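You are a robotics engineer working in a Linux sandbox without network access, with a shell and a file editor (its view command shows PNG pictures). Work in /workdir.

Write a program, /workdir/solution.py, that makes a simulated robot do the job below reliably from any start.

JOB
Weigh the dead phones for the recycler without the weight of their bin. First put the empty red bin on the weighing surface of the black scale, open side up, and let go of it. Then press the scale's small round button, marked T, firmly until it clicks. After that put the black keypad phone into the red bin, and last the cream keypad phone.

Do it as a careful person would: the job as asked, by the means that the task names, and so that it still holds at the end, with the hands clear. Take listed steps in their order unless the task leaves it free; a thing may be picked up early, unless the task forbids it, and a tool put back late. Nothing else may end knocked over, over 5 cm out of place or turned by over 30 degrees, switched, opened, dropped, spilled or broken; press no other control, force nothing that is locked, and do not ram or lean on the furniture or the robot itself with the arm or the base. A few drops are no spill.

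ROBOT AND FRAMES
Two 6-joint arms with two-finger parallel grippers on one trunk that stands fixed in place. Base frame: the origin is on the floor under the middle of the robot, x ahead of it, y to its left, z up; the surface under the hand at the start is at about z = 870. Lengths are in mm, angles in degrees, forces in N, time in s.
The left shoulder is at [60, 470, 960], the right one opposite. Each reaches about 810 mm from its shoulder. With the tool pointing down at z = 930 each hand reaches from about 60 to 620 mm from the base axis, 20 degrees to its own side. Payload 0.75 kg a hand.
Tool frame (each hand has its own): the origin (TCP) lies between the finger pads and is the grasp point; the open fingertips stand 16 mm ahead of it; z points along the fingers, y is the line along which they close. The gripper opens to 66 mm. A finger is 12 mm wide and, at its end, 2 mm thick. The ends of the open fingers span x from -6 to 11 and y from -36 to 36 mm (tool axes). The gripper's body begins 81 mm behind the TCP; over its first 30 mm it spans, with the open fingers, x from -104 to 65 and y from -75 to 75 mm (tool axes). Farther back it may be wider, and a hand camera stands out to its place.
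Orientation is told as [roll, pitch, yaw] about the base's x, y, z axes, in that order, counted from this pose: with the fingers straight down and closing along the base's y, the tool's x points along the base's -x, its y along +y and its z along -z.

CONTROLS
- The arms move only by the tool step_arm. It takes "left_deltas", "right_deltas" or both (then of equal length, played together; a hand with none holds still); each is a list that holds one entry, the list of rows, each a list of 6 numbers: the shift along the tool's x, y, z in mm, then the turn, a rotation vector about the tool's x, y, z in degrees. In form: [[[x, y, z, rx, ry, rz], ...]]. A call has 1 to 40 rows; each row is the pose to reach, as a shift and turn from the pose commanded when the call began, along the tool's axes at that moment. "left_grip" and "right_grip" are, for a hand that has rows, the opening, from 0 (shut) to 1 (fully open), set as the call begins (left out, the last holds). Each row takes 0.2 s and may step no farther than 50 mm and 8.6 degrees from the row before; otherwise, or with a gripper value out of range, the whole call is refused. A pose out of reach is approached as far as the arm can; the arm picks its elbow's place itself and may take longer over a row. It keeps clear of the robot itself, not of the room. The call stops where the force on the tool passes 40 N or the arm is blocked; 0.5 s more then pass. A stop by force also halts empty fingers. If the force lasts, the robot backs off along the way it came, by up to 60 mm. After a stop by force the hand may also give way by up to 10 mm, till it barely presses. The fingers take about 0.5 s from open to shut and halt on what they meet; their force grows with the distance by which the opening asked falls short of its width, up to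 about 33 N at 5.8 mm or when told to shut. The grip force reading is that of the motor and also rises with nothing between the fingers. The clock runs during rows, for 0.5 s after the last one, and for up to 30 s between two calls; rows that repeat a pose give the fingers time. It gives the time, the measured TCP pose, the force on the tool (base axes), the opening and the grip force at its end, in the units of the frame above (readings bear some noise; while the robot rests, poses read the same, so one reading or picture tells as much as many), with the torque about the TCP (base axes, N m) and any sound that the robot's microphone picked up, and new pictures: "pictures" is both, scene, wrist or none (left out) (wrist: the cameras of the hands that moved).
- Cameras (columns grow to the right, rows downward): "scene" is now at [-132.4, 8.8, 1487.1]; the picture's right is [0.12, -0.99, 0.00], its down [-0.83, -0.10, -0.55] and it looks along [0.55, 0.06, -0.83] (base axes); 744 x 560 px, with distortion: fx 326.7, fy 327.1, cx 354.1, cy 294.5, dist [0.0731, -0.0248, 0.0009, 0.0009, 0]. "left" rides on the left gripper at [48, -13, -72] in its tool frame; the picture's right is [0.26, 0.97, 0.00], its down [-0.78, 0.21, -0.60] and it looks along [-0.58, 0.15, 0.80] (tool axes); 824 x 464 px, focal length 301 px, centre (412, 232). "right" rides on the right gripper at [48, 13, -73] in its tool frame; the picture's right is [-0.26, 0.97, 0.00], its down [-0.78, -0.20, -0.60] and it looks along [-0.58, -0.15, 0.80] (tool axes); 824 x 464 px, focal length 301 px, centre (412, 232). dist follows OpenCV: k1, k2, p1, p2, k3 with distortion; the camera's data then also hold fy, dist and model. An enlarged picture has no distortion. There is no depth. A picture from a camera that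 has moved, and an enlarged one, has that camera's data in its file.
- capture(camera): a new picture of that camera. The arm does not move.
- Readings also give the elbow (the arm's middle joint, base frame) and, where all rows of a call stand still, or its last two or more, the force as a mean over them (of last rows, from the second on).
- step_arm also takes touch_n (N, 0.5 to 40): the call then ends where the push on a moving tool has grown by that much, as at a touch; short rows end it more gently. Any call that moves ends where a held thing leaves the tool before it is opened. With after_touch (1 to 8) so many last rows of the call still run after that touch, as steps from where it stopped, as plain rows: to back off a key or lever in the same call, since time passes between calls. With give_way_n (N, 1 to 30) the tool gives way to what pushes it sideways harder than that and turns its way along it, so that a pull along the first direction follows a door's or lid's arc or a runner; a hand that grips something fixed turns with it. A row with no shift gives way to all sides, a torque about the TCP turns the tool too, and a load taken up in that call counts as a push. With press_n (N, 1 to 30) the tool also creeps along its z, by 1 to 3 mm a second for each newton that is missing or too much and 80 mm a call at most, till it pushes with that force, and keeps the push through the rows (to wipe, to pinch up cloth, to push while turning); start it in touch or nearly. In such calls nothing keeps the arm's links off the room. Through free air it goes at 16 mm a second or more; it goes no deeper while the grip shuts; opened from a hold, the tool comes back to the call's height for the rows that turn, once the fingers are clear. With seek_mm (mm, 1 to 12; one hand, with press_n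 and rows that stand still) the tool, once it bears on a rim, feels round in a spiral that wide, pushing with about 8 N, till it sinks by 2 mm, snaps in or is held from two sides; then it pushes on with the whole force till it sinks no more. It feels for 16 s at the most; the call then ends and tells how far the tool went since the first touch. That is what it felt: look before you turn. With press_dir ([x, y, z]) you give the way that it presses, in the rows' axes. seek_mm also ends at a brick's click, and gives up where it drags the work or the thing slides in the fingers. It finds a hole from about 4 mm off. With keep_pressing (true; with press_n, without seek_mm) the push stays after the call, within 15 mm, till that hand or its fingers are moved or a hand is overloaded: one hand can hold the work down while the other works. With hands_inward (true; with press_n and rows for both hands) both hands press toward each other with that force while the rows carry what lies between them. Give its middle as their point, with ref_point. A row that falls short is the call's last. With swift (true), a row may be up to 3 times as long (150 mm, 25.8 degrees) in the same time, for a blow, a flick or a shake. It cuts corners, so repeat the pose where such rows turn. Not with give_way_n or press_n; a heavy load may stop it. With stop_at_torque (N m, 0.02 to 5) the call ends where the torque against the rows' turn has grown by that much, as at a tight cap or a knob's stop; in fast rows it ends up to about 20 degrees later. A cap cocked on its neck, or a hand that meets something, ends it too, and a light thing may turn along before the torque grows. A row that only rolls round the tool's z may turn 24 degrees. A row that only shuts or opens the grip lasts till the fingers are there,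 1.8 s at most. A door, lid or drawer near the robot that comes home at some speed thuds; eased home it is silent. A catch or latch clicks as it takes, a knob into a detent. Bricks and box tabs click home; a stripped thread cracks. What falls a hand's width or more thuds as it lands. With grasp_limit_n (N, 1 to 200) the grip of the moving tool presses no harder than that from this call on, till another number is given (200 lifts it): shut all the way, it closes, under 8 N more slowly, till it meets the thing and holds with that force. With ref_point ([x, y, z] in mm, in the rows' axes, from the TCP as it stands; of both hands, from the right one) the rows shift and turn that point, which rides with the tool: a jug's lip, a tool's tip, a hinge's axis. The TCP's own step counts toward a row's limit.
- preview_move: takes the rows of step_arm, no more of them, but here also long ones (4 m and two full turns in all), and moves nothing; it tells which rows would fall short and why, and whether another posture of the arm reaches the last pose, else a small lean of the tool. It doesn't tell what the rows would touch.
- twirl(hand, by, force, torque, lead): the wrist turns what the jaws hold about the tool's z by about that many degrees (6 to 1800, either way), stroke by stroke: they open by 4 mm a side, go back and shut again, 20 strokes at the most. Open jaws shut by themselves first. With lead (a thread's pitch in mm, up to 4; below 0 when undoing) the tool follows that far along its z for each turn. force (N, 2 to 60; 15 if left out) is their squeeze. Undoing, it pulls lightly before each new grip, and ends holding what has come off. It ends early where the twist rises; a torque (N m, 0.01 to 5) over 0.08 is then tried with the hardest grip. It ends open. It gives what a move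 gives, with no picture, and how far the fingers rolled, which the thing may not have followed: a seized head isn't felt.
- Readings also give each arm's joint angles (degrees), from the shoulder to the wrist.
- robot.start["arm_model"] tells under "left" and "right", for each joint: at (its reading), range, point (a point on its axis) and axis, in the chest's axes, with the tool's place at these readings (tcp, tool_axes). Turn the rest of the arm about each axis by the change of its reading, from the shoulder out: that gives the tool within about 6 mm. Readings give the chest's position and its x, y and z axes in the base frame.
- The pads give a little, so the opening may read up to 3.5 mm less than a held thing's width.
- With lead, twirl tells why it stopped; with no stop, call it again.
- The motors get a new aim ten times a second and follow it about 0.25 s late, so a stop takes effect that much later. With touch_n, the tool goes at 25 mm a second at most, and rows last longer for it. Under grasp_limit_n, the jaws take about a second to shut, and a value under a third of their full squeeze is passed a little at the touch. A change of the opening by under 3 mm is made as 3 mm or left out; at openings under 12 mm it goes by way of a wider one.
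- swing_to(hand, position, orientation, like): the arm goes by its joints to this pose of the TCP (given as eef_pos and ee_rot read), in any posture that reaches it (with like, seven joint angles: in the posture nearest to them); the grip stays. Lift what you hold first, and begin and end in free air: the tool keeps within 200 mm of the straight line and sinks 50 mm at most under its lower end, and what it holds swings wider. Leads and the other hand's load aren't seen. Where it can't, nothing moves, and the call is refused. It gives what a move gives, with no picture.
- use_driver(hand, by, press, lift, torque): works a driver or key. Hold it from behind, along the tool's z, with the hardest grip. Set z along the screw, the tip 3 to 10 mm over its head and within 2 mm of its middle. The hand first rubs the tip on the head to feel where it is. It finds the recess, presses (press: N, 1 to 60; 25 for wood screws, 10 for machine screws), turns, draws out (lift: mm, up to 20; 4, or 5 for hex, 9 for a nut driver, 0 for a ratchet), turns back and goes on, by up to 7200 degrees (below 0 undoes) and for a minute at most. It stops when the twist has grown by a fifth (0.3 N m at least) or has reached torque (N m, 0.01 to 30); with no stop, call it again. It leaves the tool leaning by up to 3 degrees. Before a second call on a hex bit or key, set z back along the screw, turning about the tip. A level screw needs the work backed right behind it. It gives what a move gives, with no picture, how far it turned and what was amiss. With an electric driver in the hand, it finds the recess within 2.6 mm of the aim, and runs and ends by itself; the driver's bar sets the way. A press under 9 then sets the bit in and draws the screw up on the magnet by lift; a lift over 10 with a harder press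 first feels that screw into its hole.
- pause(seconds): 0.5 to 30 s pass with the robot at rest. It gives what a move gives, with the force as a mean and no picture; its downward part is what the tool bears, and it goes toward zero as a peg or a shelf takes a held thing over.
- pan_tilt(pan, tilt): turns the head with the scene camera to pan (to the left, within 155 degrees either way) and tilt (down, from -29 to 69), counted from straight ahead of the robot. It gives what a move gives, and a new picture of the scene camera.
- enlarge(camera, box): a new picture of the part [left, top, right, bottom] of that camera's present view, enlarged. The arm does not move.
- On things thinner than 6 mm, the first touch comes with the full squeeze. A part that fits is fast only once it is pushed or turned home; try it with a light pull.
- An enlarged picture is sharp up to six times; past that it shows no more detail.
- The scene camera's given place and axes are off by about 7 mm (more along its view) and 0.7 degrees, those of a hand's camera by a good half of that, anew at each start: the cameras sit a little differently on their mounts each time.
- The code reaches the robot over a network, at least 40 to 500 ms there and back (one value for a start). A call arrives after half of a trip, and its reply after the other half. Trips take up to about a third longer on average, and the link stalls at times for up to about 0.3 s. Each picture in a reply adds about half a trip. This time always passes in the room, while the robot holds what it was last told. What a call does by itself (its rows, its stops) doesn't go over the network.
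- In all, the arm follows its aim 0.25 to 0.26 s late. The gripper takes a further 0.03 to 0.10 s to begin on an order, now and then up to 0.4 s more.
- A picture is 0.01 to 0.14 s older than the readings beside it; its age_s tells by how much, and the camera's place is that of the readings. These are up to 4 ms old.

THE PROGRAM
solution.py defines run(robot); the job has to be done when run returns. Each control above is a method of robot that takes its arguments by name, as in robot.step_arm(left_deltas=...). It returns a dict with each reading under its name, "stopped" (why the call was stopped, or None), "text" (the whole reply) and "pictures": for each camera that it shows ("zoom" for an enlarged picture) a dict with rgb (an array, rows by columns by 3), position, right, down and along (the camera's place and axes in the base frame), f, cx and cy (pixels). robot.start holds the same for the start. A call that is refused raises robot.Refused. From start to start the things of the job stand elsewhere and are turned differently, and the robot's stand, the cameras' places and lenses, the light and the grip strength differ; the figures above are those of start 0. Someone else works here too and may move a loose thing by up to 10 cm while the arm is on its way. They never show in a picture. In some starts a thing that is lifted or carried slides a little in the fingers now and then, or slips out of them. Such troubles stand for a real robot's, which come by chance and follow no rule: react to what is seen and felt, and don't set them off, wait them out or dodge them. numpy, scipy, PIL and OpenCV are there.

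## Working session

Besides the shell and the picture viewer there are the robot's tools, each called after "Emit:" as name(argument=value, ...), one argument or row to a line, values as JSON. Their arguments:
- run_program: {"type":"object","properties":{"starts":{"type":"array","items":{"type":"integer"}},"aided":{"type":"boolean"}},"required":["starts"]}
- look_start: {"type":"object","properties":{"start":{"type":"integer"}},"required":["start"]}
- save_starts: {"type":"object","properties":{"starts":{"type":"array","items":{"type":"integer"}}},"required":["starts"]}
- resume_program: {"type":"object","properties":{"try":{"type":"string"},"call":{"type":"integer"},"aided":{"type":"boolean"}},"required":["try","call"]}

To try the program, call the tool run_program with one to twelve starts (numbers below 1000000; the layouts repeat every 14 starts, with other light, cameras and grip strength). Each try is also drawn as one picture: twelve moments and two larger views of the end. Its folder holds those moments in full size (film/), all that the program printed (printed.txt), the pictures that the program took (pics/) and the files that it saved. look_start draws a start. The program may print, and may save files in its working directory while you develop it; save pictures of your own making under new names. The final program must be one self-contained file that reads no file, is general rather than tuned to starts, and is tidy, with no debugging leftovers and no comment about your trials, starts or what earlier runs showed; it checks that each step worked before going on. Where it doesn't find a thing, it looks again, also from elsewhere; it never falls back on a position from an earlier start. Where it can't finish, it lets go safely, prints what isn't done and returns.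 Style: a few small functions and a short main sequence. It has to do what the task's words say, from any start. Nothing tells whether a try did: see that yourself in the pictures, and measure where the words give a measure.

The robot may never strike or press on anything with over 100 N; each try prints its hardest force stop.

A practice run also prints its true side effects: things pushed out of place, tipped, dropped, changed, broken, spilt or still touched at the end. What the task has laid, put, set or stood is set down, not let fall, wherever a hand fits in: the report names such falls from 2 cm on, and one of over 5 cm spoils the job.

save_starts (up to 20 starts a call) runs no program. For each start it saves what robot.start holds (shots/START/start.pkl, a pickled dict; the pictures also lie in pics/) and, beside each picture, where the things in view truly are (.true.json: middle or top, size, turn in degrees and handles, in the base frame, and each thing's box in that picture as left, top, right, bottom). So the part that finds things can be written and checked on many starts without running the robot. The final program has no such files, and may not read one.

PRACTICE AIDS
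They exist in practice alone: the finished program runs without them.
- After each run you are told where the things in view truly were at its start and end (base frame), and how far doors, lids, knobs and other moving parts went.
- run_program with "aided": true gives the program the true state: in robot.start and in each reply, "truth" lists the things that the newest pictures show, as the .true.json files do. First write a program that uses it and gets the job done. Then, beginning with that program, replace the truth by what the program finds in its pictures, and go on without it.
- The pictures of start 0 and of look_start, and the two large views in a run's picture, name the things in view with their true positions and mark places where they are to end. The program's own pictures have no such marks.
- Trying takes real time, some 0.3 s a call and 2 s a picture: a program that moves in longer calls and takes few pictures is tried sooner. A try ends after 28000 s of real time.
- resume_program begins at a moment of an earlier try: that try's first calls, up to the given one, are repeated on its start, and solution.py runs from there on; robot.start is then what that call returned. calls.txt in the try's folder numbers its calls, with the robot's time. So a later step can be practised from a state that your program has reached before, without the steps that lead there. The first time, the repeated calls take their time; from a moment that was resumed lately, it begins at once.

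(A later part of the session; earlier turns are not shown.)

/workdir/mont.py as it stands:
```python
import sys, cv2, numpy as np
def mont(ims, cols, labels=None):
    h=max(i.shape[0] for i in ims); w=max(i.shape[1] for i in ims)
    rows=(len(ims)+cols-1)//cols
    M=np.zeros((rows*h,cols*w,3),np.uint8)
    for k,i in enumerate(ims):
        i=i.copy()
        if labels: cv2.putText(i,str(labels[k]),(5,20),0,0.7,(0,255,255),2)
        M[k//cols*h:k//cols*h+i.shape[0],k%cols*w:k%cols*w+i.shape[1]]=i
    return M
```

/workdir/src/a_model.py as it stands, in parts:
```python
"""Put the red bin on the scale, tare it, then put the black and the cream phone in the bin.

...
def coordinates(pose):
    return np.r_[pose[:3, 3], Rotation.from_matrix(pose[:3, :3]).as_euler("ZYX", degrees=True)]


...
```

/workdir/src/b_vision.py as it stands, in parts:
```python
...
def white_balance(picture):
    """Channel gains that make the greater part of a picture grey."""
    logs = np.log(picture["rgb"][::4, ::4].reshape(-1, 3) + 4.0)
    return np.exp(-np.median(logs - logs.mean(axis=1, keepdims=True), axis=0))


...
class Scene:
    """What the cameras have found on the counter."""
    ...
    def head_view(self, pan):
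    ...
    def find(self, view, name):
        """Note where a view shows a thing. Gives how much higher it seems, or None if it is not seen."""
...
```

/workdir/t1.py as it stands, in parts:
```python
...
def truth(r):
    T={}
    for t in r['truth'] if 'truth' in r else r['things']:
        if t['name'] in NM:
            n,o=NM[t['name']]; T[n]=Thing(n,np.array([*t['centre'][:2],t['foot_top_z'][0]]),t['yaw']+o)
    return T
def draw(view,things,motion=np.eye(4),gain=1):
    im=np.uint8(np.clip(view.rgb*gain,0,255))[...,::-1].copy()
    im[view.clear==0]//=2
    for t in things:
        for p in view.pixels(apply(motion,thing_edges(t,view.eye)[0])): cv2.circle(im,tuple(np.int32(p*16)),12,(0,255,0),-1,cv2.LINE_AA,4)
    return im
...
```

View /workdir/v/a.jpg

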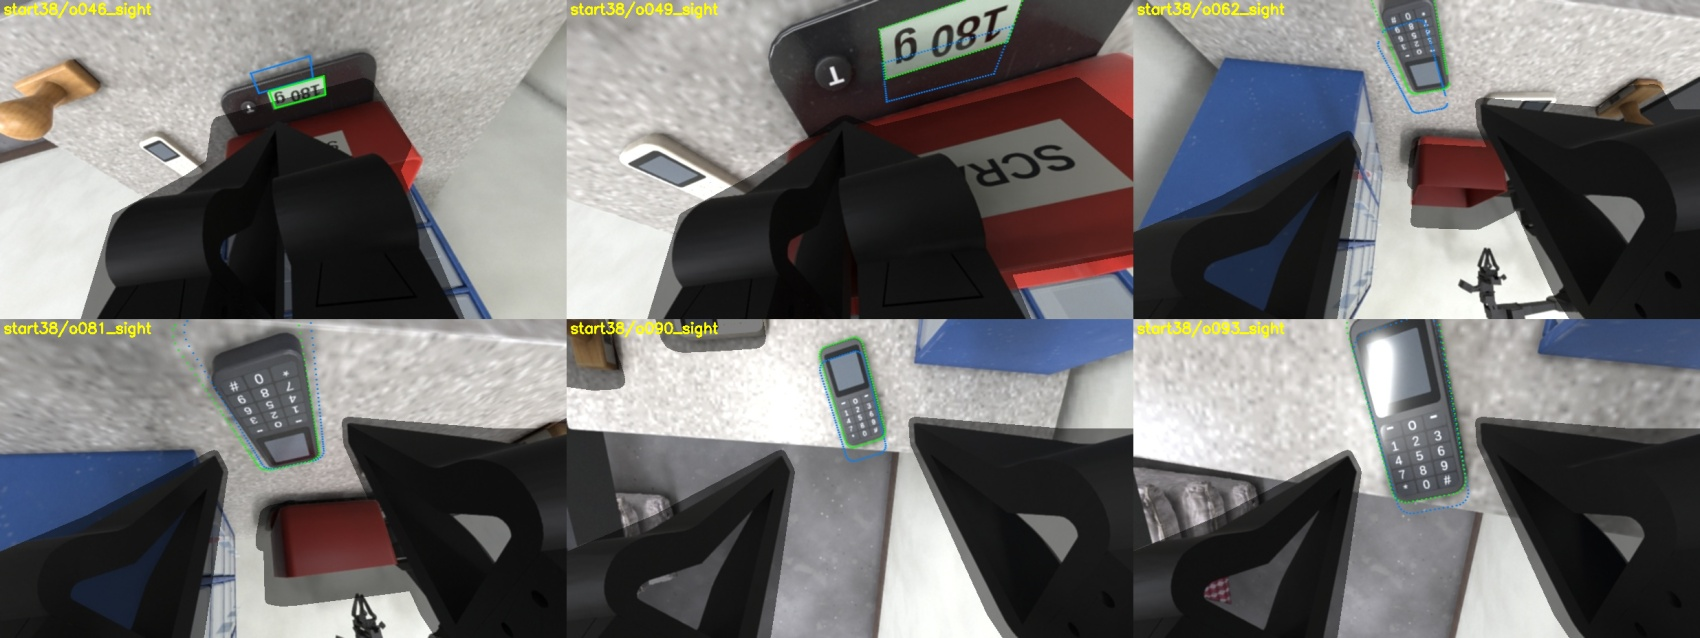

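```bash
cd /workdir && mkdir -p data && cat > h1.py <<'EOF'
from t1 import *
import t1, sys, os, shutil
for d in glob.glob('runs/*/data.pkl'):
    k=d.split('start')[1].split('/')[0]
    if not os.path.exists(f'data/{k}.pkl'): shutil.copy(d,f'data/{k}.pkl')
class FR:
    def __init__(s,k):
        s.D=pickle.load(open(f'data/{k}.pkl','rb'))
    def pan_tilt(s,**kw): return [r for n,_,r in s.D if n=='pan_tilt'][0]
    def enlarge(s,**kw): return [r for n,_,r in s.D if n=='enlarge'][0]
def T(fr):
    t={}
    for n,_,r in fr.D: t.update(truth(r))
    return t
if __name__=='__main__':
    ims=[]
    for k in map(int,sys.argv[1:]):
        fr=FR(k); sc=Scene(fr); sc.head_error=0; v=sc.head_view(2)
        print(k,white_balance(fr.pan_tilt()['pictures']['scene']).round(2).tolist())
        ims.append(fr.enlarge()['pictures']['zoom']['rgb'][...,::-1].copy())
    cv2.imwrite('v/a.jpg',mont(ims,2,sys.argv[1:]))
EOF
export OMP_NUM_THREADS=1 OPENBLAS_NUM_THREADS=1; python h1.py 34 39; ls -la data
```

```text
34 [0.98, 0.98, 1.04]
39 [0.97, 1.0, 1.04]
total 14108
drwxr-xr-x  2 agent agent    4096 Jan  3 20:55 .
drwxr-xr-x 10 agent agent    4096 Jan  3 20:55 ..
-rw-r--r--  1 agent agent 4810493 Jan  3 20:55 34.pkl
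-rw-r--r--  1 agent agent 4810497 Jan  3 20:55 38.pkl
-rw-r--r--  1 agent agent 4810490 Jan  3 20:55 39.pkl
```

View /workdir/v/a.jpg

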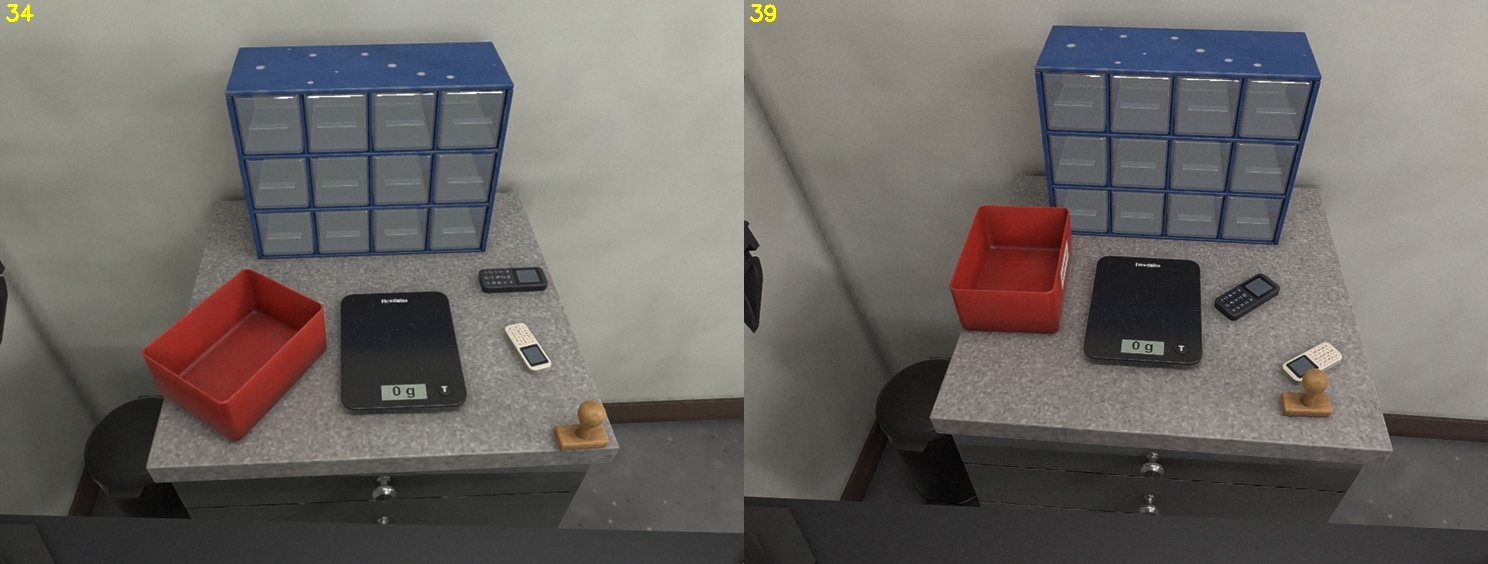

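```bash
cd /workdir && cat > h2.py <<'EOF'
from h1 import *
_s,_d=t1.search,t1.displacement
def s(view,guess,reach,turns):
    r=_s(view,guess,reach,turns)
    if guess.name==NAME: print('  search',reach,r[0].place,r[0].yaw,round(r[1],2))
    return r
def d(view,thing,*a):
    r=_d(view,thing,*a)
    if thing.name==NAME: print('  disp',coordinates(r[0]@thing.pose),round(r[1],2),round(r[2],2)); IM.append(draw(view,[thing],r[0]))
    return r
t1.search,t1.displacement=s,d
IM=[]
for k,NAME in ((34,'bin'),(39,'cream phone')):
    fr=FR(k); sc=Scene(fr); print(T(fr)[NAME]); v=sc.head_view(2); print('err',sc.head_error)
    for n in sc.TURNS: sc.find(v,n)
EOF
export OMP_NUM_THREADS=1 OPENBLAS_NUM_THREADS=1; python h2.py
```

```text
Thing(name='bin', place=array([382., 206., 870.]), yaw=58.0, face_up=True)
  search 360 [383.3 193.3 870. ] 150.0 0.72
  search 60 [373.3 203.3 870. ] 162.0 0.59
  search 20 [370. 200. 870.] 171.0 0.61
  disp [379.6 211.6 887.  153.2  -0.1  -0.1] 0.61 0.26
  search 360 [380.  196.7 870. ] 150.0 0.42
  search 60 [370.  223.3 870. ] 144.0 0.53
  search 20 [366.7 226.7 870. ] 144.0 0.53
  disp [361.  235.7 865.7 148.    0.    0.2] 0.53 0.66
  search 360 [383.3 193.3 870. ] 150.0 0.16
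  search 60 [393.3 206.7 870. ] 150.0 0.27
  search 20 [396.7 210.  870. ] 153.0 0.29
  disp [393.4 209.4 871.2 150.2   0.    0. ] 0.29 0.13
err -8.006430981199628
  search 360 [386.7 193.3 870. ] 150.0 0.71
  search 60 [373.3 203.3 870. ] 162.0 0.59
  search 20 [376.7 203.3 870. ] 171.0 0.62
  disp [372.9 202.5 866.9 166.8   0.    0.1] 0.62 0.12
  search 360 [383.3 190.  870. ] 135.0 0.36
  search 60 [373.3 200.  870. ] 123.0 0.45
  search 20 [373.3 200.  870. ] 120.0 0.45
  disp [373.5 199.2 870.5 124.4   0.   -0. ] 0.45 0.3
  search 360 [386.7 190.  870. ] 135.0 0.15
  search 60 [356.7 206.7 870. ] 147.0 0.13
  search 20 [350.  203.3 870. ] 153.0 0.13
  disp [350.3 210.8 861.4 147.8   0.    0. ] 0.13 0.36
Thing(name='cream phone', place=array([ 390., -240.,  870.]), yaw=123.0, face_up=True)
err -1.2568179483682798
  search 310 [ 472.  -164.3  870. ] 45.0 0.6
  search 20 [ 470.5 -161.3  870. ] 39.0 0.58
  disp [ 471.4 -164.   868.5   44.1   -0.1    0. ] 0.58 0.35
  search 310 [ 534.  -161.9  870. ] 225.0 0.62
  search 20 [ 537.  -163.4  870. ] 216.0 0.61
  disp [ 534.5 -159.9  871.  -136.1    0.1   -0. ] 0.61 0.33
  search 310 [ 560.2 -221.5  870. ] 120.0 0.6
  search 20 [ 561.7 -218.5  870. ] 126.0 0.63
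  disp [ 560.6 -220.9  870.6  121.     0.     0. ] 0.63 0.33
  search 310 [ 269.3 -281.1  870. ] 90.0 0.54
  search 20 [ 269.3 -281.1  870. ] 87.0 0.54
  disp [ 268.  -282.5  870.8   87.6   -0.1   -0. ] 0.54 0.51
```

Emit:
run_program(
  starts=[42,43,44,45,46,47,48,49,50,51,52,53],
  aided=true,
)

```text
start 42: the program ran to its end; ended at 10 s after 6 calls; force stops 0; side effects: none; picture: runs/012_start42/film.png
truly, at the start (base frame, mm): scrap bin middle [340.0, 244.0, 915.0], turned -154.0 degrees; parts scale pan top [473.0, 34.0, 888.0], turned -83.0 degrees; parts scale tare button middle [376.0, -33.0, 889.0], slid to -0.0 (shut 0.0, open 2.0); black keypad phone middle [653.0, -164.0, 877.0], turned -173.0 degrees; cream keypad phone middle [446.0, -137.0, 876.0], turned 48.0 degrees; rubber stamp middle [322.0, -205.0, 909.0], turned 99.0 degrees; parts scale middle [455.0, 32.0, 879.0], turned -83.0 degrees
truly, at the end (base frame, mm): scrap bin middle [340.0, 244.0, 915.0], turned -154.0 degrees; parts scale pan top [473.0, 34.0, 888.0], turned -83.0 degrees; parts scale tare button middle [376.0, -33.0, 889.0], slid to -0.0 (shut 0.0, open 2.0); black keypad phone middle [653.0, -164.0, 877.0], turned -173.0 degrees; cream keypad phone middle [446.0, -137.0, 876.0], turned 48.0 degrees; rubber stamp middle [322.0, -205.0, 909.0], turned 99.0 degrees
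truly, parts that move: parts scale tare button slides from 0 (shut) to 2 (open) mm: -0 at the start, -0 to -0 on the way, -0 at the end

start 43: the program ran to its end; ended at 13 s after 6 calls; force stops 0; side effects: none; picture: runs/012_start43/film.png
truly, at the start (base frame, mm): scrap bin middle [509.0, 242.0, 915.0], turned 177.0 degrees; parts scale pan top [482.0, 49.0, 888.0], turned -87.0 degrees; parts scale tare button middle [381.0, -10.0, 889.0], slid to -0.0 (shut 0.0, open 2.0); black keypad phone middle [617.0, -202.0, 877.0], turned 114.0 degrees; cream keypad phone middle [493.0, -150.0, 876.0], turned -54.0 degrees; rubber stamp middle [314.0, -179.0, 909.0], turned 95.0 degrees; parts scale middle [464.0, 48.0, 879.0], turned -87.0 degrees
truly, at the end (base frame, mm): scrap bin middle [509.0, 242.0, 915.0], turned 177.0 degrees; parts scale pan top [482.0, 49.0, 888.0], turned -87.0 degrees; parts scale tare button middle [381.0, -10.0, 889.0], slid to -0.0 (shut 0.0, open 2.0); black keypad phone middle [617.0, -202.0, 877.0], turned 114.0 degrees; cream keypad phone middle [493.0, -150.0, 876.0], turned -54.0 degrees; rubber stamp middle [314.0, -179.0, 909.0], turned 95.0 degrees
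truly, parts that move: parts scale tare button slides from 0 (shut) to 2 (open) mm: -0 at the start, -0 to -0 on the way, -0 at the end

start 44: the program ran to its end; ended at 10 s after 6 calls; force stops 0; side effects: none; picture: runs/012_start44/film.png
truly, at the start (base frame, mm): scrap bin middle [432.0, 202.0, 915.0], turned -36.0 degrees; parts scale pan top [456.0, -31.0, 888.0], turned -88.0 degrees; parts scale tare button middle [354.0, -90.0, 889.0], slid to -0.0 (shut 0.0, open 2.0); black keypad phone middle [559.0, -185.0, 877.0], turned 34.0 degrees; cream keypad phone middle [401.0, -240.0, 876.0], turned 29.0 degrees; rubber stamp middle [287.0, -258.0, 909.0], turned 94.0 degrees; parts scale middle [438.0, -31.0, 879.0], turned -88.0 degrees; top right parts cabinet drawer middle [736.0, -135.0, 1104.0], slid to 0.0 (shut 0.0, open 125.0); top third parts cabinet drawer middle [732.0, -38.0, 1104.0], slid to 0.0 (shut 0.0, open 125.0); middle right parts cabinet drawer middle [736.0, -135.0, 1007.0], slid to 0.0 (shut 0.0, open 125.0)
truly, at the end (base frame, mm): scrap bin middle [432.0, 202.0, 915.0], turned -36.0 degrees; parts scale pan top [456.0, -31.0, 888.0], turned -88.0 degrees; parts scale tare button middle [354.0, -90.0, 889.0], slid to -0.0 (shut 0.0, open 2.0); black keypad phone middle [559.0, -185.0, 877.0], turned 34.0 degrees; cream keypad phone middle [401.0, -240.0, 876.0], turned 29.0 degrees; rubber stamp middle [287.0, -258.0, 909.0], turned 94.0 degrees
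truly, parts that move: parts scale tare button slides from 0 (shut) to 2 (open) mm: -0 at the start, -0 to -0 on the way, -0 at the end; top right parts cabinet drawer slides from 0 (shut) to 125 (open) mm: 0 at the start, 0 to 0 on the way, 0 at the end; top third parts cabinet drawer slides from 0 (shut) to 125 (open) mm: 0 at the start, 0 to 0 on the way, 0 at the end; middle right parts cabinet drawer slides from 0 (shut) to 125 (open) mm: 0 at the start, 0 to 0 on the way, 0 at the end

start 45: the program ran to its end; ended at 13 s after 6 calls; force stops 0; side effects: none; picture: runs/012_start45/film.png
truly, at the start (base frame, mm): scrap bin middle [365.0, 271.0, 915.0], turned -6.0 degrees; parts scale pan top [475.0, 71.0, 888.0], turned -90.0 degrees; parts scale tare button middle [371.0, 17.0, 889.0], slid to -0.0 (shut 0.0, open 2.0); black keypad phone middle [494.0, -125.0, 877.0], turned 21.0 degrees; cream keypad phone middle [267.0, -34.0, 876.0], turned 10.0 degrees; rubber stamp middle [296.0, -148.0, 909.0], turned 92.0 degrees; parts scale middle [457.0, 71.0, 879.0], turned -90.0 degrees; top left parts cabinet drawer middle [713.0, 203.0, 1104.0], slid to 0.0 (shut 0.0, open 125.0); top second parts cabinet drawer middle [712.0, 106.0, 1104.0], slid to 0.0 (shut 0.0, open 125.0); middle left parts cabinet drawer middle [713.0, 203.0, 1007.0], slid to 0.0 (shut 0.0, open 125.0); middle second parts cabinet drawer middle [712.0, 106.0, 1007.0], slid to 0.0 (shut 0.0, open 125.0); top right parts cabinet drawer middle [712.0, -88.0, 1104.0], slid to 0.0 (shut 0.0, open 125.0); top third parts cabinet drawer middle [712.0, 9.0, 1104.0], slid to 0.0 (shut 0.0, open 125.0); top stock chest drawer middle [467.0, 58.0, 744.0], slid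 to 0.0 (shut 0.0, open 445.0)
truly, at the end (base frame, mm): scrap bin middle [365.0, 271.0, 915.0], turned -6.0 degrees; parts scale pan top [475.0, 71.0, 888.0], turned -90.0 degrees; parts scale tare button middle [371.0, 17.0, 889.0], slid to -0.0 (shut 0.0, open 2.0); black keypad phone middle [494.0, -125.0, 877.0], turned 21.0 degrees; cream keypad phone middle [267.0, -34.0, 876.0], turned 10.0 degrees; rubber stamp middle [296.0, -148.0, 909.0], turned 92.0 degrees
truly, parts that move: parts scale tare button slides from 0 (shut) to 2 (open) mm: -0 at the start, -0 to -0 on the way, -0 at the end; top left parts cabinet drawer slides from 0 (shut) to 125 (open) mm: 0 at the start, 0 to 0 on the way, 0 at the end; top second parts cabinet drawer slides from 0 (shut) to 125 (open) mm: 0 at the start, 0 to 0 on the way, 0 at the end; middle left parts cabinet drawer slides from 0 (shut) to 125 (open) mm: 0 at the start, 0 to 0 on the way, 0 at the end; middle second parts cabinet drawer slides from 0 (shut) to 125 (open) mm: 0 at the start, 0 to 0 on the way, 0 at the end; top right parts cabinet drawer slides from 0 (shut) to 125 (open) mm: 0 at the start, 0 to 0 on the way, 0 at the end; top third parts cabinet drawer slides from 0 (shut) to 125 (open) mm: 0 at the start, 0 to 0 on the way, 0 at the end; top stock chest drawer slides from 0 (shut) to 445 (open) mm: 0 at the start, 0 to 0 on the way, 0 at the end

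start 46: the program ran to its end; ended at 11 s after 6 calls; force stops 0; side effects: none; picture: runs/012_start46/film.png
truly, at the start (base frame, mm): scrap bin middle [502.0, 250.0, 915.0], turned -153.0 degrees; parts scale pan top [479.0, 38.0, 888.0], turned -89.0 degrees; parts scale tare button middle [375.0, -18.0, 889.0], slid to -0.0 (shut 0.0, open 2.0); black keypad phone middle [554.0, -133.0, 877.0], turned -108.0 degrees; cream keypad phone middle [346.0, -90.0, 876.0], turned 91.0 degrees; rubber stamp middle [303.0, -183.0, 909.0], turned 93.0 degrees; parts scale middle [461.0, 38.0, 879.0], turned -89.0 degrees; top left parts cabinet drawer middle [714.0, 187.0, 1104.0], slid to 0.0 (shut 0.0, open 125.0); top second parts cabinet drawer middle [715.0, 90.0, 1104.0], slid to 0.0 (shut 0.0, open 125.0); middle left parts cabinet drawer middle [714.0, 187.0, 1007.0], slid to 0.0 (shut 0.0, open 125.0); top right parts cabinet drawer middle [717.0, -104.0, 1104.0], slid to 0.0 (shut 0.0, open 125.0); middle second parts cabinet drawer middle [715.0, 90.0, 1007.0], slid to 0.0 (shut 0.0, open 125.0); top third parts cabinet drawer middle [716.0, -7.0, 1104.0], slid to 0.0 (shut 0.0, open 125.0)
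truly, at the end (base frame, mm): scrap bin middle [502.0, 250.0, 915.0], turned -153.0 degrees; parts scale pan top [479.0, 38.0, 888.0], turned -89.0 degrees; parts scale tare button middle [375.0, -18.0, 889.0], slid to -0.0 (shut 0.0, open 2.0); black keypad phone middle [554.0, -133.0, 877.0], turned -108.0 degrees; cream keypad phone middle [346.0, -90.0, 876.0], turned 91.0 degrees; rubber stamp middle [303.0, -183.0, 909.0], turned 93.0 degrees
truly, parts that move: parts scale tare button slides from 0 (shut) to 2 (open) mm: -0 at the start, -0 to -0 on the way, -0 at the end; top left parts cabinet drawer slides from 0 (shut) to 125 (open) mm: 0 at the start, 0 to 0 on the way, 0 at the end; top second parts cabinet drawer slides from 0 (shut) to 125 (open) mm: 0 at the start, 0 to 0 on the way, 0 at the end; middle left parts cabinet drawer slides from 0 (shut) to 125 (open) mm: 0 at the start, 0 to 0 on the way, 0 at the end; top right parts cabinet drawer slides from 0 (shut) to 125 (open) mm: 0 at the start, 0 to 0 on the way, 0 at the end; middle second parts cabinet drawer slides from 0 (shut) to 125 (open) mm: 0 at the start, 0 to 0 on the way, 0 at the end; top third parts cabinet drawer slides from 0 (shut) to 125 (open) mm: 0 at the start, 0 to 0 on the way, 0 at the end

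start 47: the program ran to its end; ended at 18 s after 10 calls; force stops 0; side effects: none; picture: runs/012_start47/film.png
truly, at the start (base frame, mm): scrap bin middle [327.0, 296.0, 915.0], turned -82.0 degrees; parts scale pan top [463.0, 105.0, 888.0], turned -85.0 degrees; parts scale tare button middle [364.0, 41.0, 889.0], slid to -0.0 (shut 0.0, open 2.0); black keypad phone middle [532.0, -162.0, 877.0], turned -64.0 degrees; cream keypad phone middle [280.0, -24.0, 876.0], turned 33.0 degrees; parts scale middle [445.0, 104.0, 879.0], turned -85.0 degrees; top left parts cabinet drawer middle [687.0, 257.0, 1104.0], slid to 0.0 (shut 0.0, open 125.0); top second parts cabinet drawer middle [696.0, 161.0, 1104.0], slid to 0.0 (shut 0.0, open 125.0); middle left parts cabinet drawer middle [687.0, 257.0, 1007.0], slid to 0.0 (shut 0.0, open 125.0); rubber stamp middle [306.0, -130.0, 909.0], turned 97.0 degrees; middle second parts cabinet drawer middle [696.0, 161.0, 1007.0], slid to 0.0 (shut 0.0, open 125.0); top third parts cabinet drawer middle [705.0, 64.0, 1104.0], slid to 0.0 (shut 0.0, open 125.0); top stock chest drawer middle [456.0, 90.0, 744.0], slid to 0.0 (shut 0.0, open 445.0); middle third parts cabinet drawer middle [705.0, 64.0, 1007.0], slid to 0.0 (shut 0.0, open 125.0)
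truly, at the end (base frame, mm): scrap bin middle [327.0, 296.0, 915.0], turned -82.0 degrees; parts scale pan top [463.0, 105.0, 888.0], turned -85.0 degrees; parts scale tare button middle [364.0, 41.0, 889.0], slid to -0.0 (shut 0.0, open 2.0); black keypad phone middle [532.0, -162.0, 877.0], turned -64.0 degrees; cream keypad phone middle [280.0, -24.0, 876.0], turned 33.0 degrees; rubber stamp middle [306.0, -130.0, 909.0], turned 97.0 degrees; parts scale middle [445.0, 104.0, 879.0], turned -85.0 degrees
truly, parts that move: parts scale tare button slides from 0 (shut) to 2 (open) mm: -0 at the start, -0 to -0 on the way, -0 at the end; top left parts cabinet drawer slides from 0 (shut) to 125 (open) mm: 0 at the start, 0 to 0 on the way, 0 at the end; top second parts cabinet drawer slides from 0 (shut) to 125 (open) mm: 0 at the start, 0 to 0 on the way, 0 at the end; middle left parts cabinet drawer slides from 0 (shut) to 125 (open) mm: 0 at the start, 0 to 0 on the way, 0 at the end; middle second parts cabinet drawer slides from 0 (shut) to 125 (open) mm: 0 at the start, 0 to 0 on the way, 0 at the end; top third parts cabinet drawer slides from 0 (shut) to 125 (open) mm: 0 at the start, 0 to 0 on the way, 0 at the end; top stock chest drawer slides from 0 (shut) to 445 (open) mm: 0 at the start, 0 to 0 on the way, 0 at the end; middle third parts cabinet drawer slides from 0 (shut) to 125 (open) mm: 0 at the start, 0 to 0 on the way, 0 at the end

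start 48: the program ran to its end; ended at 10 s after 6 calls; force stops 0; side effects: none; picture: runs/012_start48/film.png
truly, at the start (base frame, mm): scrap bin middle [382.0, 206.0, 915.0], turned -32.0 degrees; parts scale pan top [439.0, -11.0, 888.0], turned -86.0 degrees; parts scale tare button middle [340.0, -73.0, 889.0], slid to -0.0 (shut 0.0, open 2.0); black keypad phone middle [576.0, -200.0, 877.0], turned -175.0 degrees; cream keypad phone middle [429.0, -200.0, 876.0], turned 108.0 degrees; rubber stamp middle [278.0, -243.0, 909.0], turned 96.0 degrees; parts scale middle [421.0, -12.0, 879.0], turned -86.0 degrees; top second parts cabinet drawer middle [712.0, 88.0, 1104.0], slid to 0.0 (shut 0.0, open 125.0); top left parts cabinet drawer middle [705.0, 184.0, 1104.0], slid to 0.0 (shut 0.0, open 125.0)
truly, at the end (base frame, mm): scrap bin middle [382.0, 206.0, 915.0], turned -32.0 degrees; parts scale pan top [439.0, -11.0, 888.0], turned -86.0 degrees; parts scale tare button middle [340.0, -73.0, 889.0], slid to -0.0 (shut 0.0, open 2.0); black keypad phone middle [576.0, -200.0, 877.0], turned -175.0 degrees; cream keypad phone middle [429.0, -200.0, 876.0], turned 108.0 degrees; rubber stamp middle [278.0, -243.0, 909.0], turned 96.0 degrees
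truly, parts that move: parts scale tare button slides from 0 (shut) to 2 (open) mm: -0 at the start, -0 to -0 on the way, -0 at the end; top second parts cabinet drawer slides from 0 (shut) to 125 (open) mm: 0 at the start, 0 to 0 on the way, 0 at the end; top left parts cabinet drawer slides from 0 (shut) to 125 (open) mm: 0 at the start, 0 to 0 on the way, 0 at the end

start 49: the program ran to its end; ended at 9 s after 6 calls; force stops 0; side effects: none; picture: runs/012_start49/film.png
truly, at the start (base frame, mm): scrap bin middle [412.0, 328.0, 915.0], turned -169.0 degrees; parts scale pan top [474.0, 133.0, 888.0], turned -90.0 degrees; parts scale tare button middle [371.0, 77.0, 889.0], slid to -0.0 (shut 0.0, open 2.0); black keypad phone middle [531.0, -149.0, 877.0], turned -79.0 degrees; cream keypad phone middle [398.0, -9.0, 876.0], turned 104.0 degrees; parts scale middle [456.0, 133.0, 879.0], turned -90.0 degrees; rubber stamp middle [298.0, -89.0, 909.0], turned 92.0 degrees; top left parts cabinet drawer middle [710.0, 249.0, 1104.0], slid to 0.0 (shut 0.0, open 125.0); top second parts cabinet drawer middle [711.0, 152.0, 1104.0], slid to 0.0 (shut 0.0, open 125.0); middle left parts cabinet drawer middle [710.0, 249.0, 1007.0], slid to 0.0 (shut 0.0, open 125.0); middle second parts cabinet drawer middle [711.0, 152.0, 1007.0], slid to 0.0 (shut 0.0, open 125.0); top third parts cabinet drawer middle [712.0, 55.0, 1104.0], slid to 0.0 (shut 0.0, open 125.0); top stock chest drawer middle [466.0, 102.0, 744.0], slid to 0.0 (shut 0.0, open 445.0)
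truly, at the end (base frame, mm): scrap bin middle [412.0, 328.0, 915.0], turned -169.0 degrees; parts scale pan top [474.0, 133.0, 888.0], turned -90.0 degrees; parts scale tare button middle [371.0, 77.0, 889.0], slid to -0.0 (shut 0.0, open 2.0); black keypad phone middle [531.0, -149.0, 877.0], turned -79.0 degrees; cream keypad phone middle [398.0, -9.0, 876.0], turned 104.0 degrees; rubber stamp middle [298.0, -89.0, 909.0], turned 92.0 degrees; parts scale middle [456.0, 133.0, 879.0], turned -90.0 degrees
truly, parts that move: parts scale tare button slides from 0 (shut) to 2 (open) mm: -0 at the start, -0 to -0 on the way, -0 at the end; top left parts cabinet drawer slides from 0 (shut) to 125 (open) mm: 0 at the start, 0 to 0 on the way, 0 at the end; top second parts cabinet drawer slides from 0 (shut) to 125 (open) mm: 0 at the start, 0 to 0 on the way, 0 at the end; middle left parts cabinet drawer slides from 0 (shut) to 125 (open) mm: 0 at the start, 0 to 0 on the way, 0 at the end; middle second parts cabinet drawer slides from 0 (shut) to 125 (open) mm: 0 at the start, 0 to 0 on the way, 0 at the end; top third parts cabinet drawer slides from 0 (shut) to 125 (open) mm: 0 at the start, 0 to 0 on the way, 0 at the end; top stock chest drawer slides from 0 (shut) to 445 (open) mm: 0 at the start, 0 to 0 on the way, 0 at the end

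start 50: the program ran to its end; ended at 11 s after 6 calls; force stops 0; side effects: none; picture: runs/012_start50/film.png
truly, at the start (base frame, mm): scrap bin middle [509.0, 198.0, 915.0], turned -35.0 degrees; parts scale pan top [425.0, -8.0, 888.0], turned -95.0 degrees; parts scale tare button middle [317.0, -53.0, 889.0], slid to -0.0 (shut 0.0, open 2.0); black keypad phone middle [494.0, -181.0, 877.0], turned 108.0 degrees; cream keypad phone middle [256.0, -144.0, 876.0], turned 80.0 degrees; rubber stamp middle [228.0, -211.0, 909.0], turned 87.0 degrees; parts scale middle [407.0, -7.0, 879.0], turned -95.0 degrees; top right parts cabinet drawer middle [688.0, -149.0, 1104.0], slid to 0.0 (shut 0.0, open 125.0); top second parts cabinet drawer middle [705.0, 45.0, 1104.0], slid to 0.0 (shut 0.0, open 125.0); top third parts cabinet drawer middle [697.0, -52.0, 1104.0], slid to 0.0 (shut 0.0, open 125.0); top left parts cabinet drawer middle [714.0, 141.0, 1104.0], slid to 0.0 (shut 0.0, open 125.0); middle right parts cabinet drawer middle [688.0, -149.0, 1007.0], slid to 0.0 (shut 0.0, open 125.0)
truly, at the end (base frame, mm): scrap bin middle [509.0, 198.0, 915.0], turned -35.0 degrees; parts scale pan top [425.0, -8.0, 888.0], turned -95.0 degrees; parts scale tare button middle [317.0, -53.0, 889.0], slid to -0.0 (shut 0.0, open 2.0); black keypad phone middle [494.0, -181.0, 877.0], turned 108.0 degrees; cream keypad phone middle [256.0, -144.0, 876.0], turned 80.0 degrees; rubber stamp middle [228.0, -211.0, 909.0], turned 87.0 degrees
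truly, parts that move: parts scale tare button slides from 0 (shut) to 2 (open) mm: -0 at the start, -0 to -0 on the way, -0 at the end; top right parts cabinet drawer slides from 0 (shut) to 125 (open) mm: 0 at the start, 0 to 0 on the way, 0 at the end; top second parts cabinet drawer slides from 0 (shut) to 125 (open) mm: 0 at the start, 0 to 0 on the way, 0 at the end; top third parts cabinet drawer slides from 0 (shut) to 125 (open) mm: 0 at the start, 0 to 0 on the way, 0 at the end; top left parts cabinet drawer slides from 0 (shut) to 125 (open) mm: 0 at the start, 0 to 0 on the way, 0 at the end; middle right parts cabinet drawer slides from 0 (shut) to 125 (open) mm: 0 at the start, 0 to 0 on the way, 0 at the end

start 51: the program ran to its end; ended at 11 s after 6 calls; force stops 0; side effects: none; picture: runs/012_start51/film.png
truly, at the start (base frame, mm): scrap bin middle [404.0, 170.0, 915.0], turned -1.0 degrees; parts scale pan top [440.0, -45.0, 888.0], turned -92.0 degrees; parts scale tare button middle [334.0, -96.0, 889.0], slid to -0.0 (shut 0.0, open 2.0); black keypad phone middle [523.0, -281.0, 877.0], turned -177.0 degrees; cream keypad phone middle [407.0, -303.0, 876.0], turned -92.0 degrees; rubber stamp middle [254.0, -258.0, 909.0], turned 90.0 degrees; parts scale middle [422.0, -44.0, 879.0], turned -92.0 degrees; top right parts cabinet drawer middle [671.0, -217.0, 1104.0], slid to 0.0 (shut 0.0, open 125.0); top third parts cabinet drawer middle [675.0, -120.0, 1104.0], slid to 0.0 (shut 0.0, open 125.0); middle right parts cabinet drawer middle [671.0, -217.0, 1007.0], slid to 0.0 (shut 0.0, open 125.0); top left parts cabinet drawer middle [682.0, 74.0, 1104.0], slid to 0.0 (shut 0.0, open 125.0); middle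 third parts cabinet drawer middle [675.0, -120.0, 1007.0], slid to 0.0 (shut 0.0, open 125.0); top second parts cabinet drawer middle [679.0, -23.0, 1104.0], slid to 0.0 (shut 0.0, open 125.0); middle left parts cabinet drawer middle [682.0, 74.0, 1007.0], slid to 0.0 (shut 0.0, open 125.0); middle second parts cabinet drawer middle [679.0, -23.0, 1007.0], slid to 0.0 (shut 0.0, open 125.0); bottom right parts cabinet drawer middle [671.0, -217.0, 910.0], slid to 0.0 (shut 0.0, open 125.0)
truly, at the end (base frame, mm): scrap bin middle [404.0, 170.0, 915.0], turned -1.0 degrees; parts scale pan top [440.0, -45.0, 888.0], turned -92.0 degrees; parts scale tare button middle [334.0, -96.0, 889.0], slid to -0.0 (shut 0.0, open 2.0); black keypad phone middle [523.0, -281.0, 877.0], turned -177.0 degrees; cream keypad phone middle [407.0, -303.0, 876.0], turned -92.0 degrees; rubber stamp middle [254.0, -258.0, 909.0], turned 90.0 degrees
truly, parts that move: parts scale tare button slides from 0 (shut) to 2 (open) mm: -0 at the start, -0 to -0 on the way, -0 at the end; top right parts cabinet drawer slides from 0 (shut) to 125 (open) mm: 0 at the start, 0 to 0 on the way, 0 at the end; top third parts cabinet drawer slides from 0 (shut) to 125 (open) mm: 0 at the start, 0 to 0 on the way, 0 at the end; middle right parts cabinet drawer slides from 0 (shut) to 125 (open) mm: 0 at the start, 0 to 0 on the way, 0 at the end; top left parts cabinet drawer slides from 0 (shut) to 125 (open) mm: 0 at the start, 0 to 0 on the way, 0 at the end; middle third parts cabinet drawer slides from 0 (shut) to 125 (open) mm: 0 at the start, 0 to 0 on the way, 0 at the end; top second parts cabinet drawer slides from 0 (shut) to 125 (open) mm: 0 at the start, 0 to 0 on the way, 0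 at the end; middle left parts cabinet drawer slides from 0 (shut) to 125 (open) mm: 0 at the start, 0 to 0 on the way, 0 at the end

start 52: the program ran to its end; ended at 11 s after 6 calls; force stops 0; side effects: none; picture: runs/012_start52/film.png
truly, at the start (base frame, mm): scrap bin middle [502.0, 227.0, 915.0], turned 4.0 degrees; parts scale pan top [494.0, 5.0, 888.0], turned -93.0 degrees; parts scale tare button middle [387.0, -45.0, 889.0], slid to -0.0 (shut 0.0, open 2.0); black keypad phone middle [578.0, -256.0, 877.0], turned 18.0 degrees; cream keypad phone middle [437.0, -182.0, 876.0], turned 96.0 degrees; rubber stamp middle [306.0, -206.0, 909.0], turned 89.0 degrees; parts scale middle [476.0, 6.0, 879.0], turned -93.0 degrees
truly, at the end (base frame, mm): scrap bin middle [502.0, 227.0, 915.0], turned 4.0 degrees; parts scale pan top [494.0, 5.0, 888.0], turned -93.0 degrees; parts scale tare button middle [387.0, -45.0, 889.0], slid to -0.0 (shut 0.0, open 2.0); black keypad phone middle [578.0, -256.0, 877.0], turned 18.0 degrees; cream keypad phone middle [437.0, -182.0, 876.0], turned 96.0 degrees; rubber stamp middle [306.0, -206.0, 909.0], turned 89.0 degrees
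truly, parts that move: parts scale tare button slides from 0 (shut) to 2 (open) mm: -0 at the start, -0 to -0 on the way, -0 at the end

start 53: the program ran to its end; ended at 9 s after 6 calls; force stops 0; side effects: none; picture: runs/012_start53/film.png
truly, at the start (base frame, mm): scrap bin middle [530.0, 199.0, 915.0], turned 180.0 degrees; parts scale pan top [503.0, -4.0, 888.0], turned -92.0 degrees; parts scale tare button middle [397.0, -55.0, 889.0], slid to -0.0 (shut 0.0, open 2.0); black keypad phone middle [520.0, -164.0, 877.0], turned -141.0 degrees; cream keypad phone middle [390.0, -240.0, 876.0], turned 33.0 degrees; rubber stamp middle [317.0, -217.0, 909.0], turned 90.0 degrees; parts scale middle [485.0, -3.0, 879.0], turned -92.0 degrees
truly, at the end (base frame, mm): scrap bin middle [530.0, 199.0, 915.0], turned 180.0 degrees; parts scale pan top [503.0, -4.0, 888.0], turned -92.0 degrees; parts scale tare button middle [397.0, -55.0, 889.0], slid to -0.0 (shut 0.0, open 2.0); black keypad phone middle [520.0, -164.0, 877.0], turned -141.0 degrees; cream keypad phone middle [390.0, -240.0, 876.0], turned 33.0 degrees; rubber stamp middle [317.0, -217.0, 909.0], turned 90.0 degrees
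truly, parts that move: parts scale tare button slides from 0 (shut) to 2 (open) mm: -0 at the start, -0 to -0 on the way, -0 at the end
```

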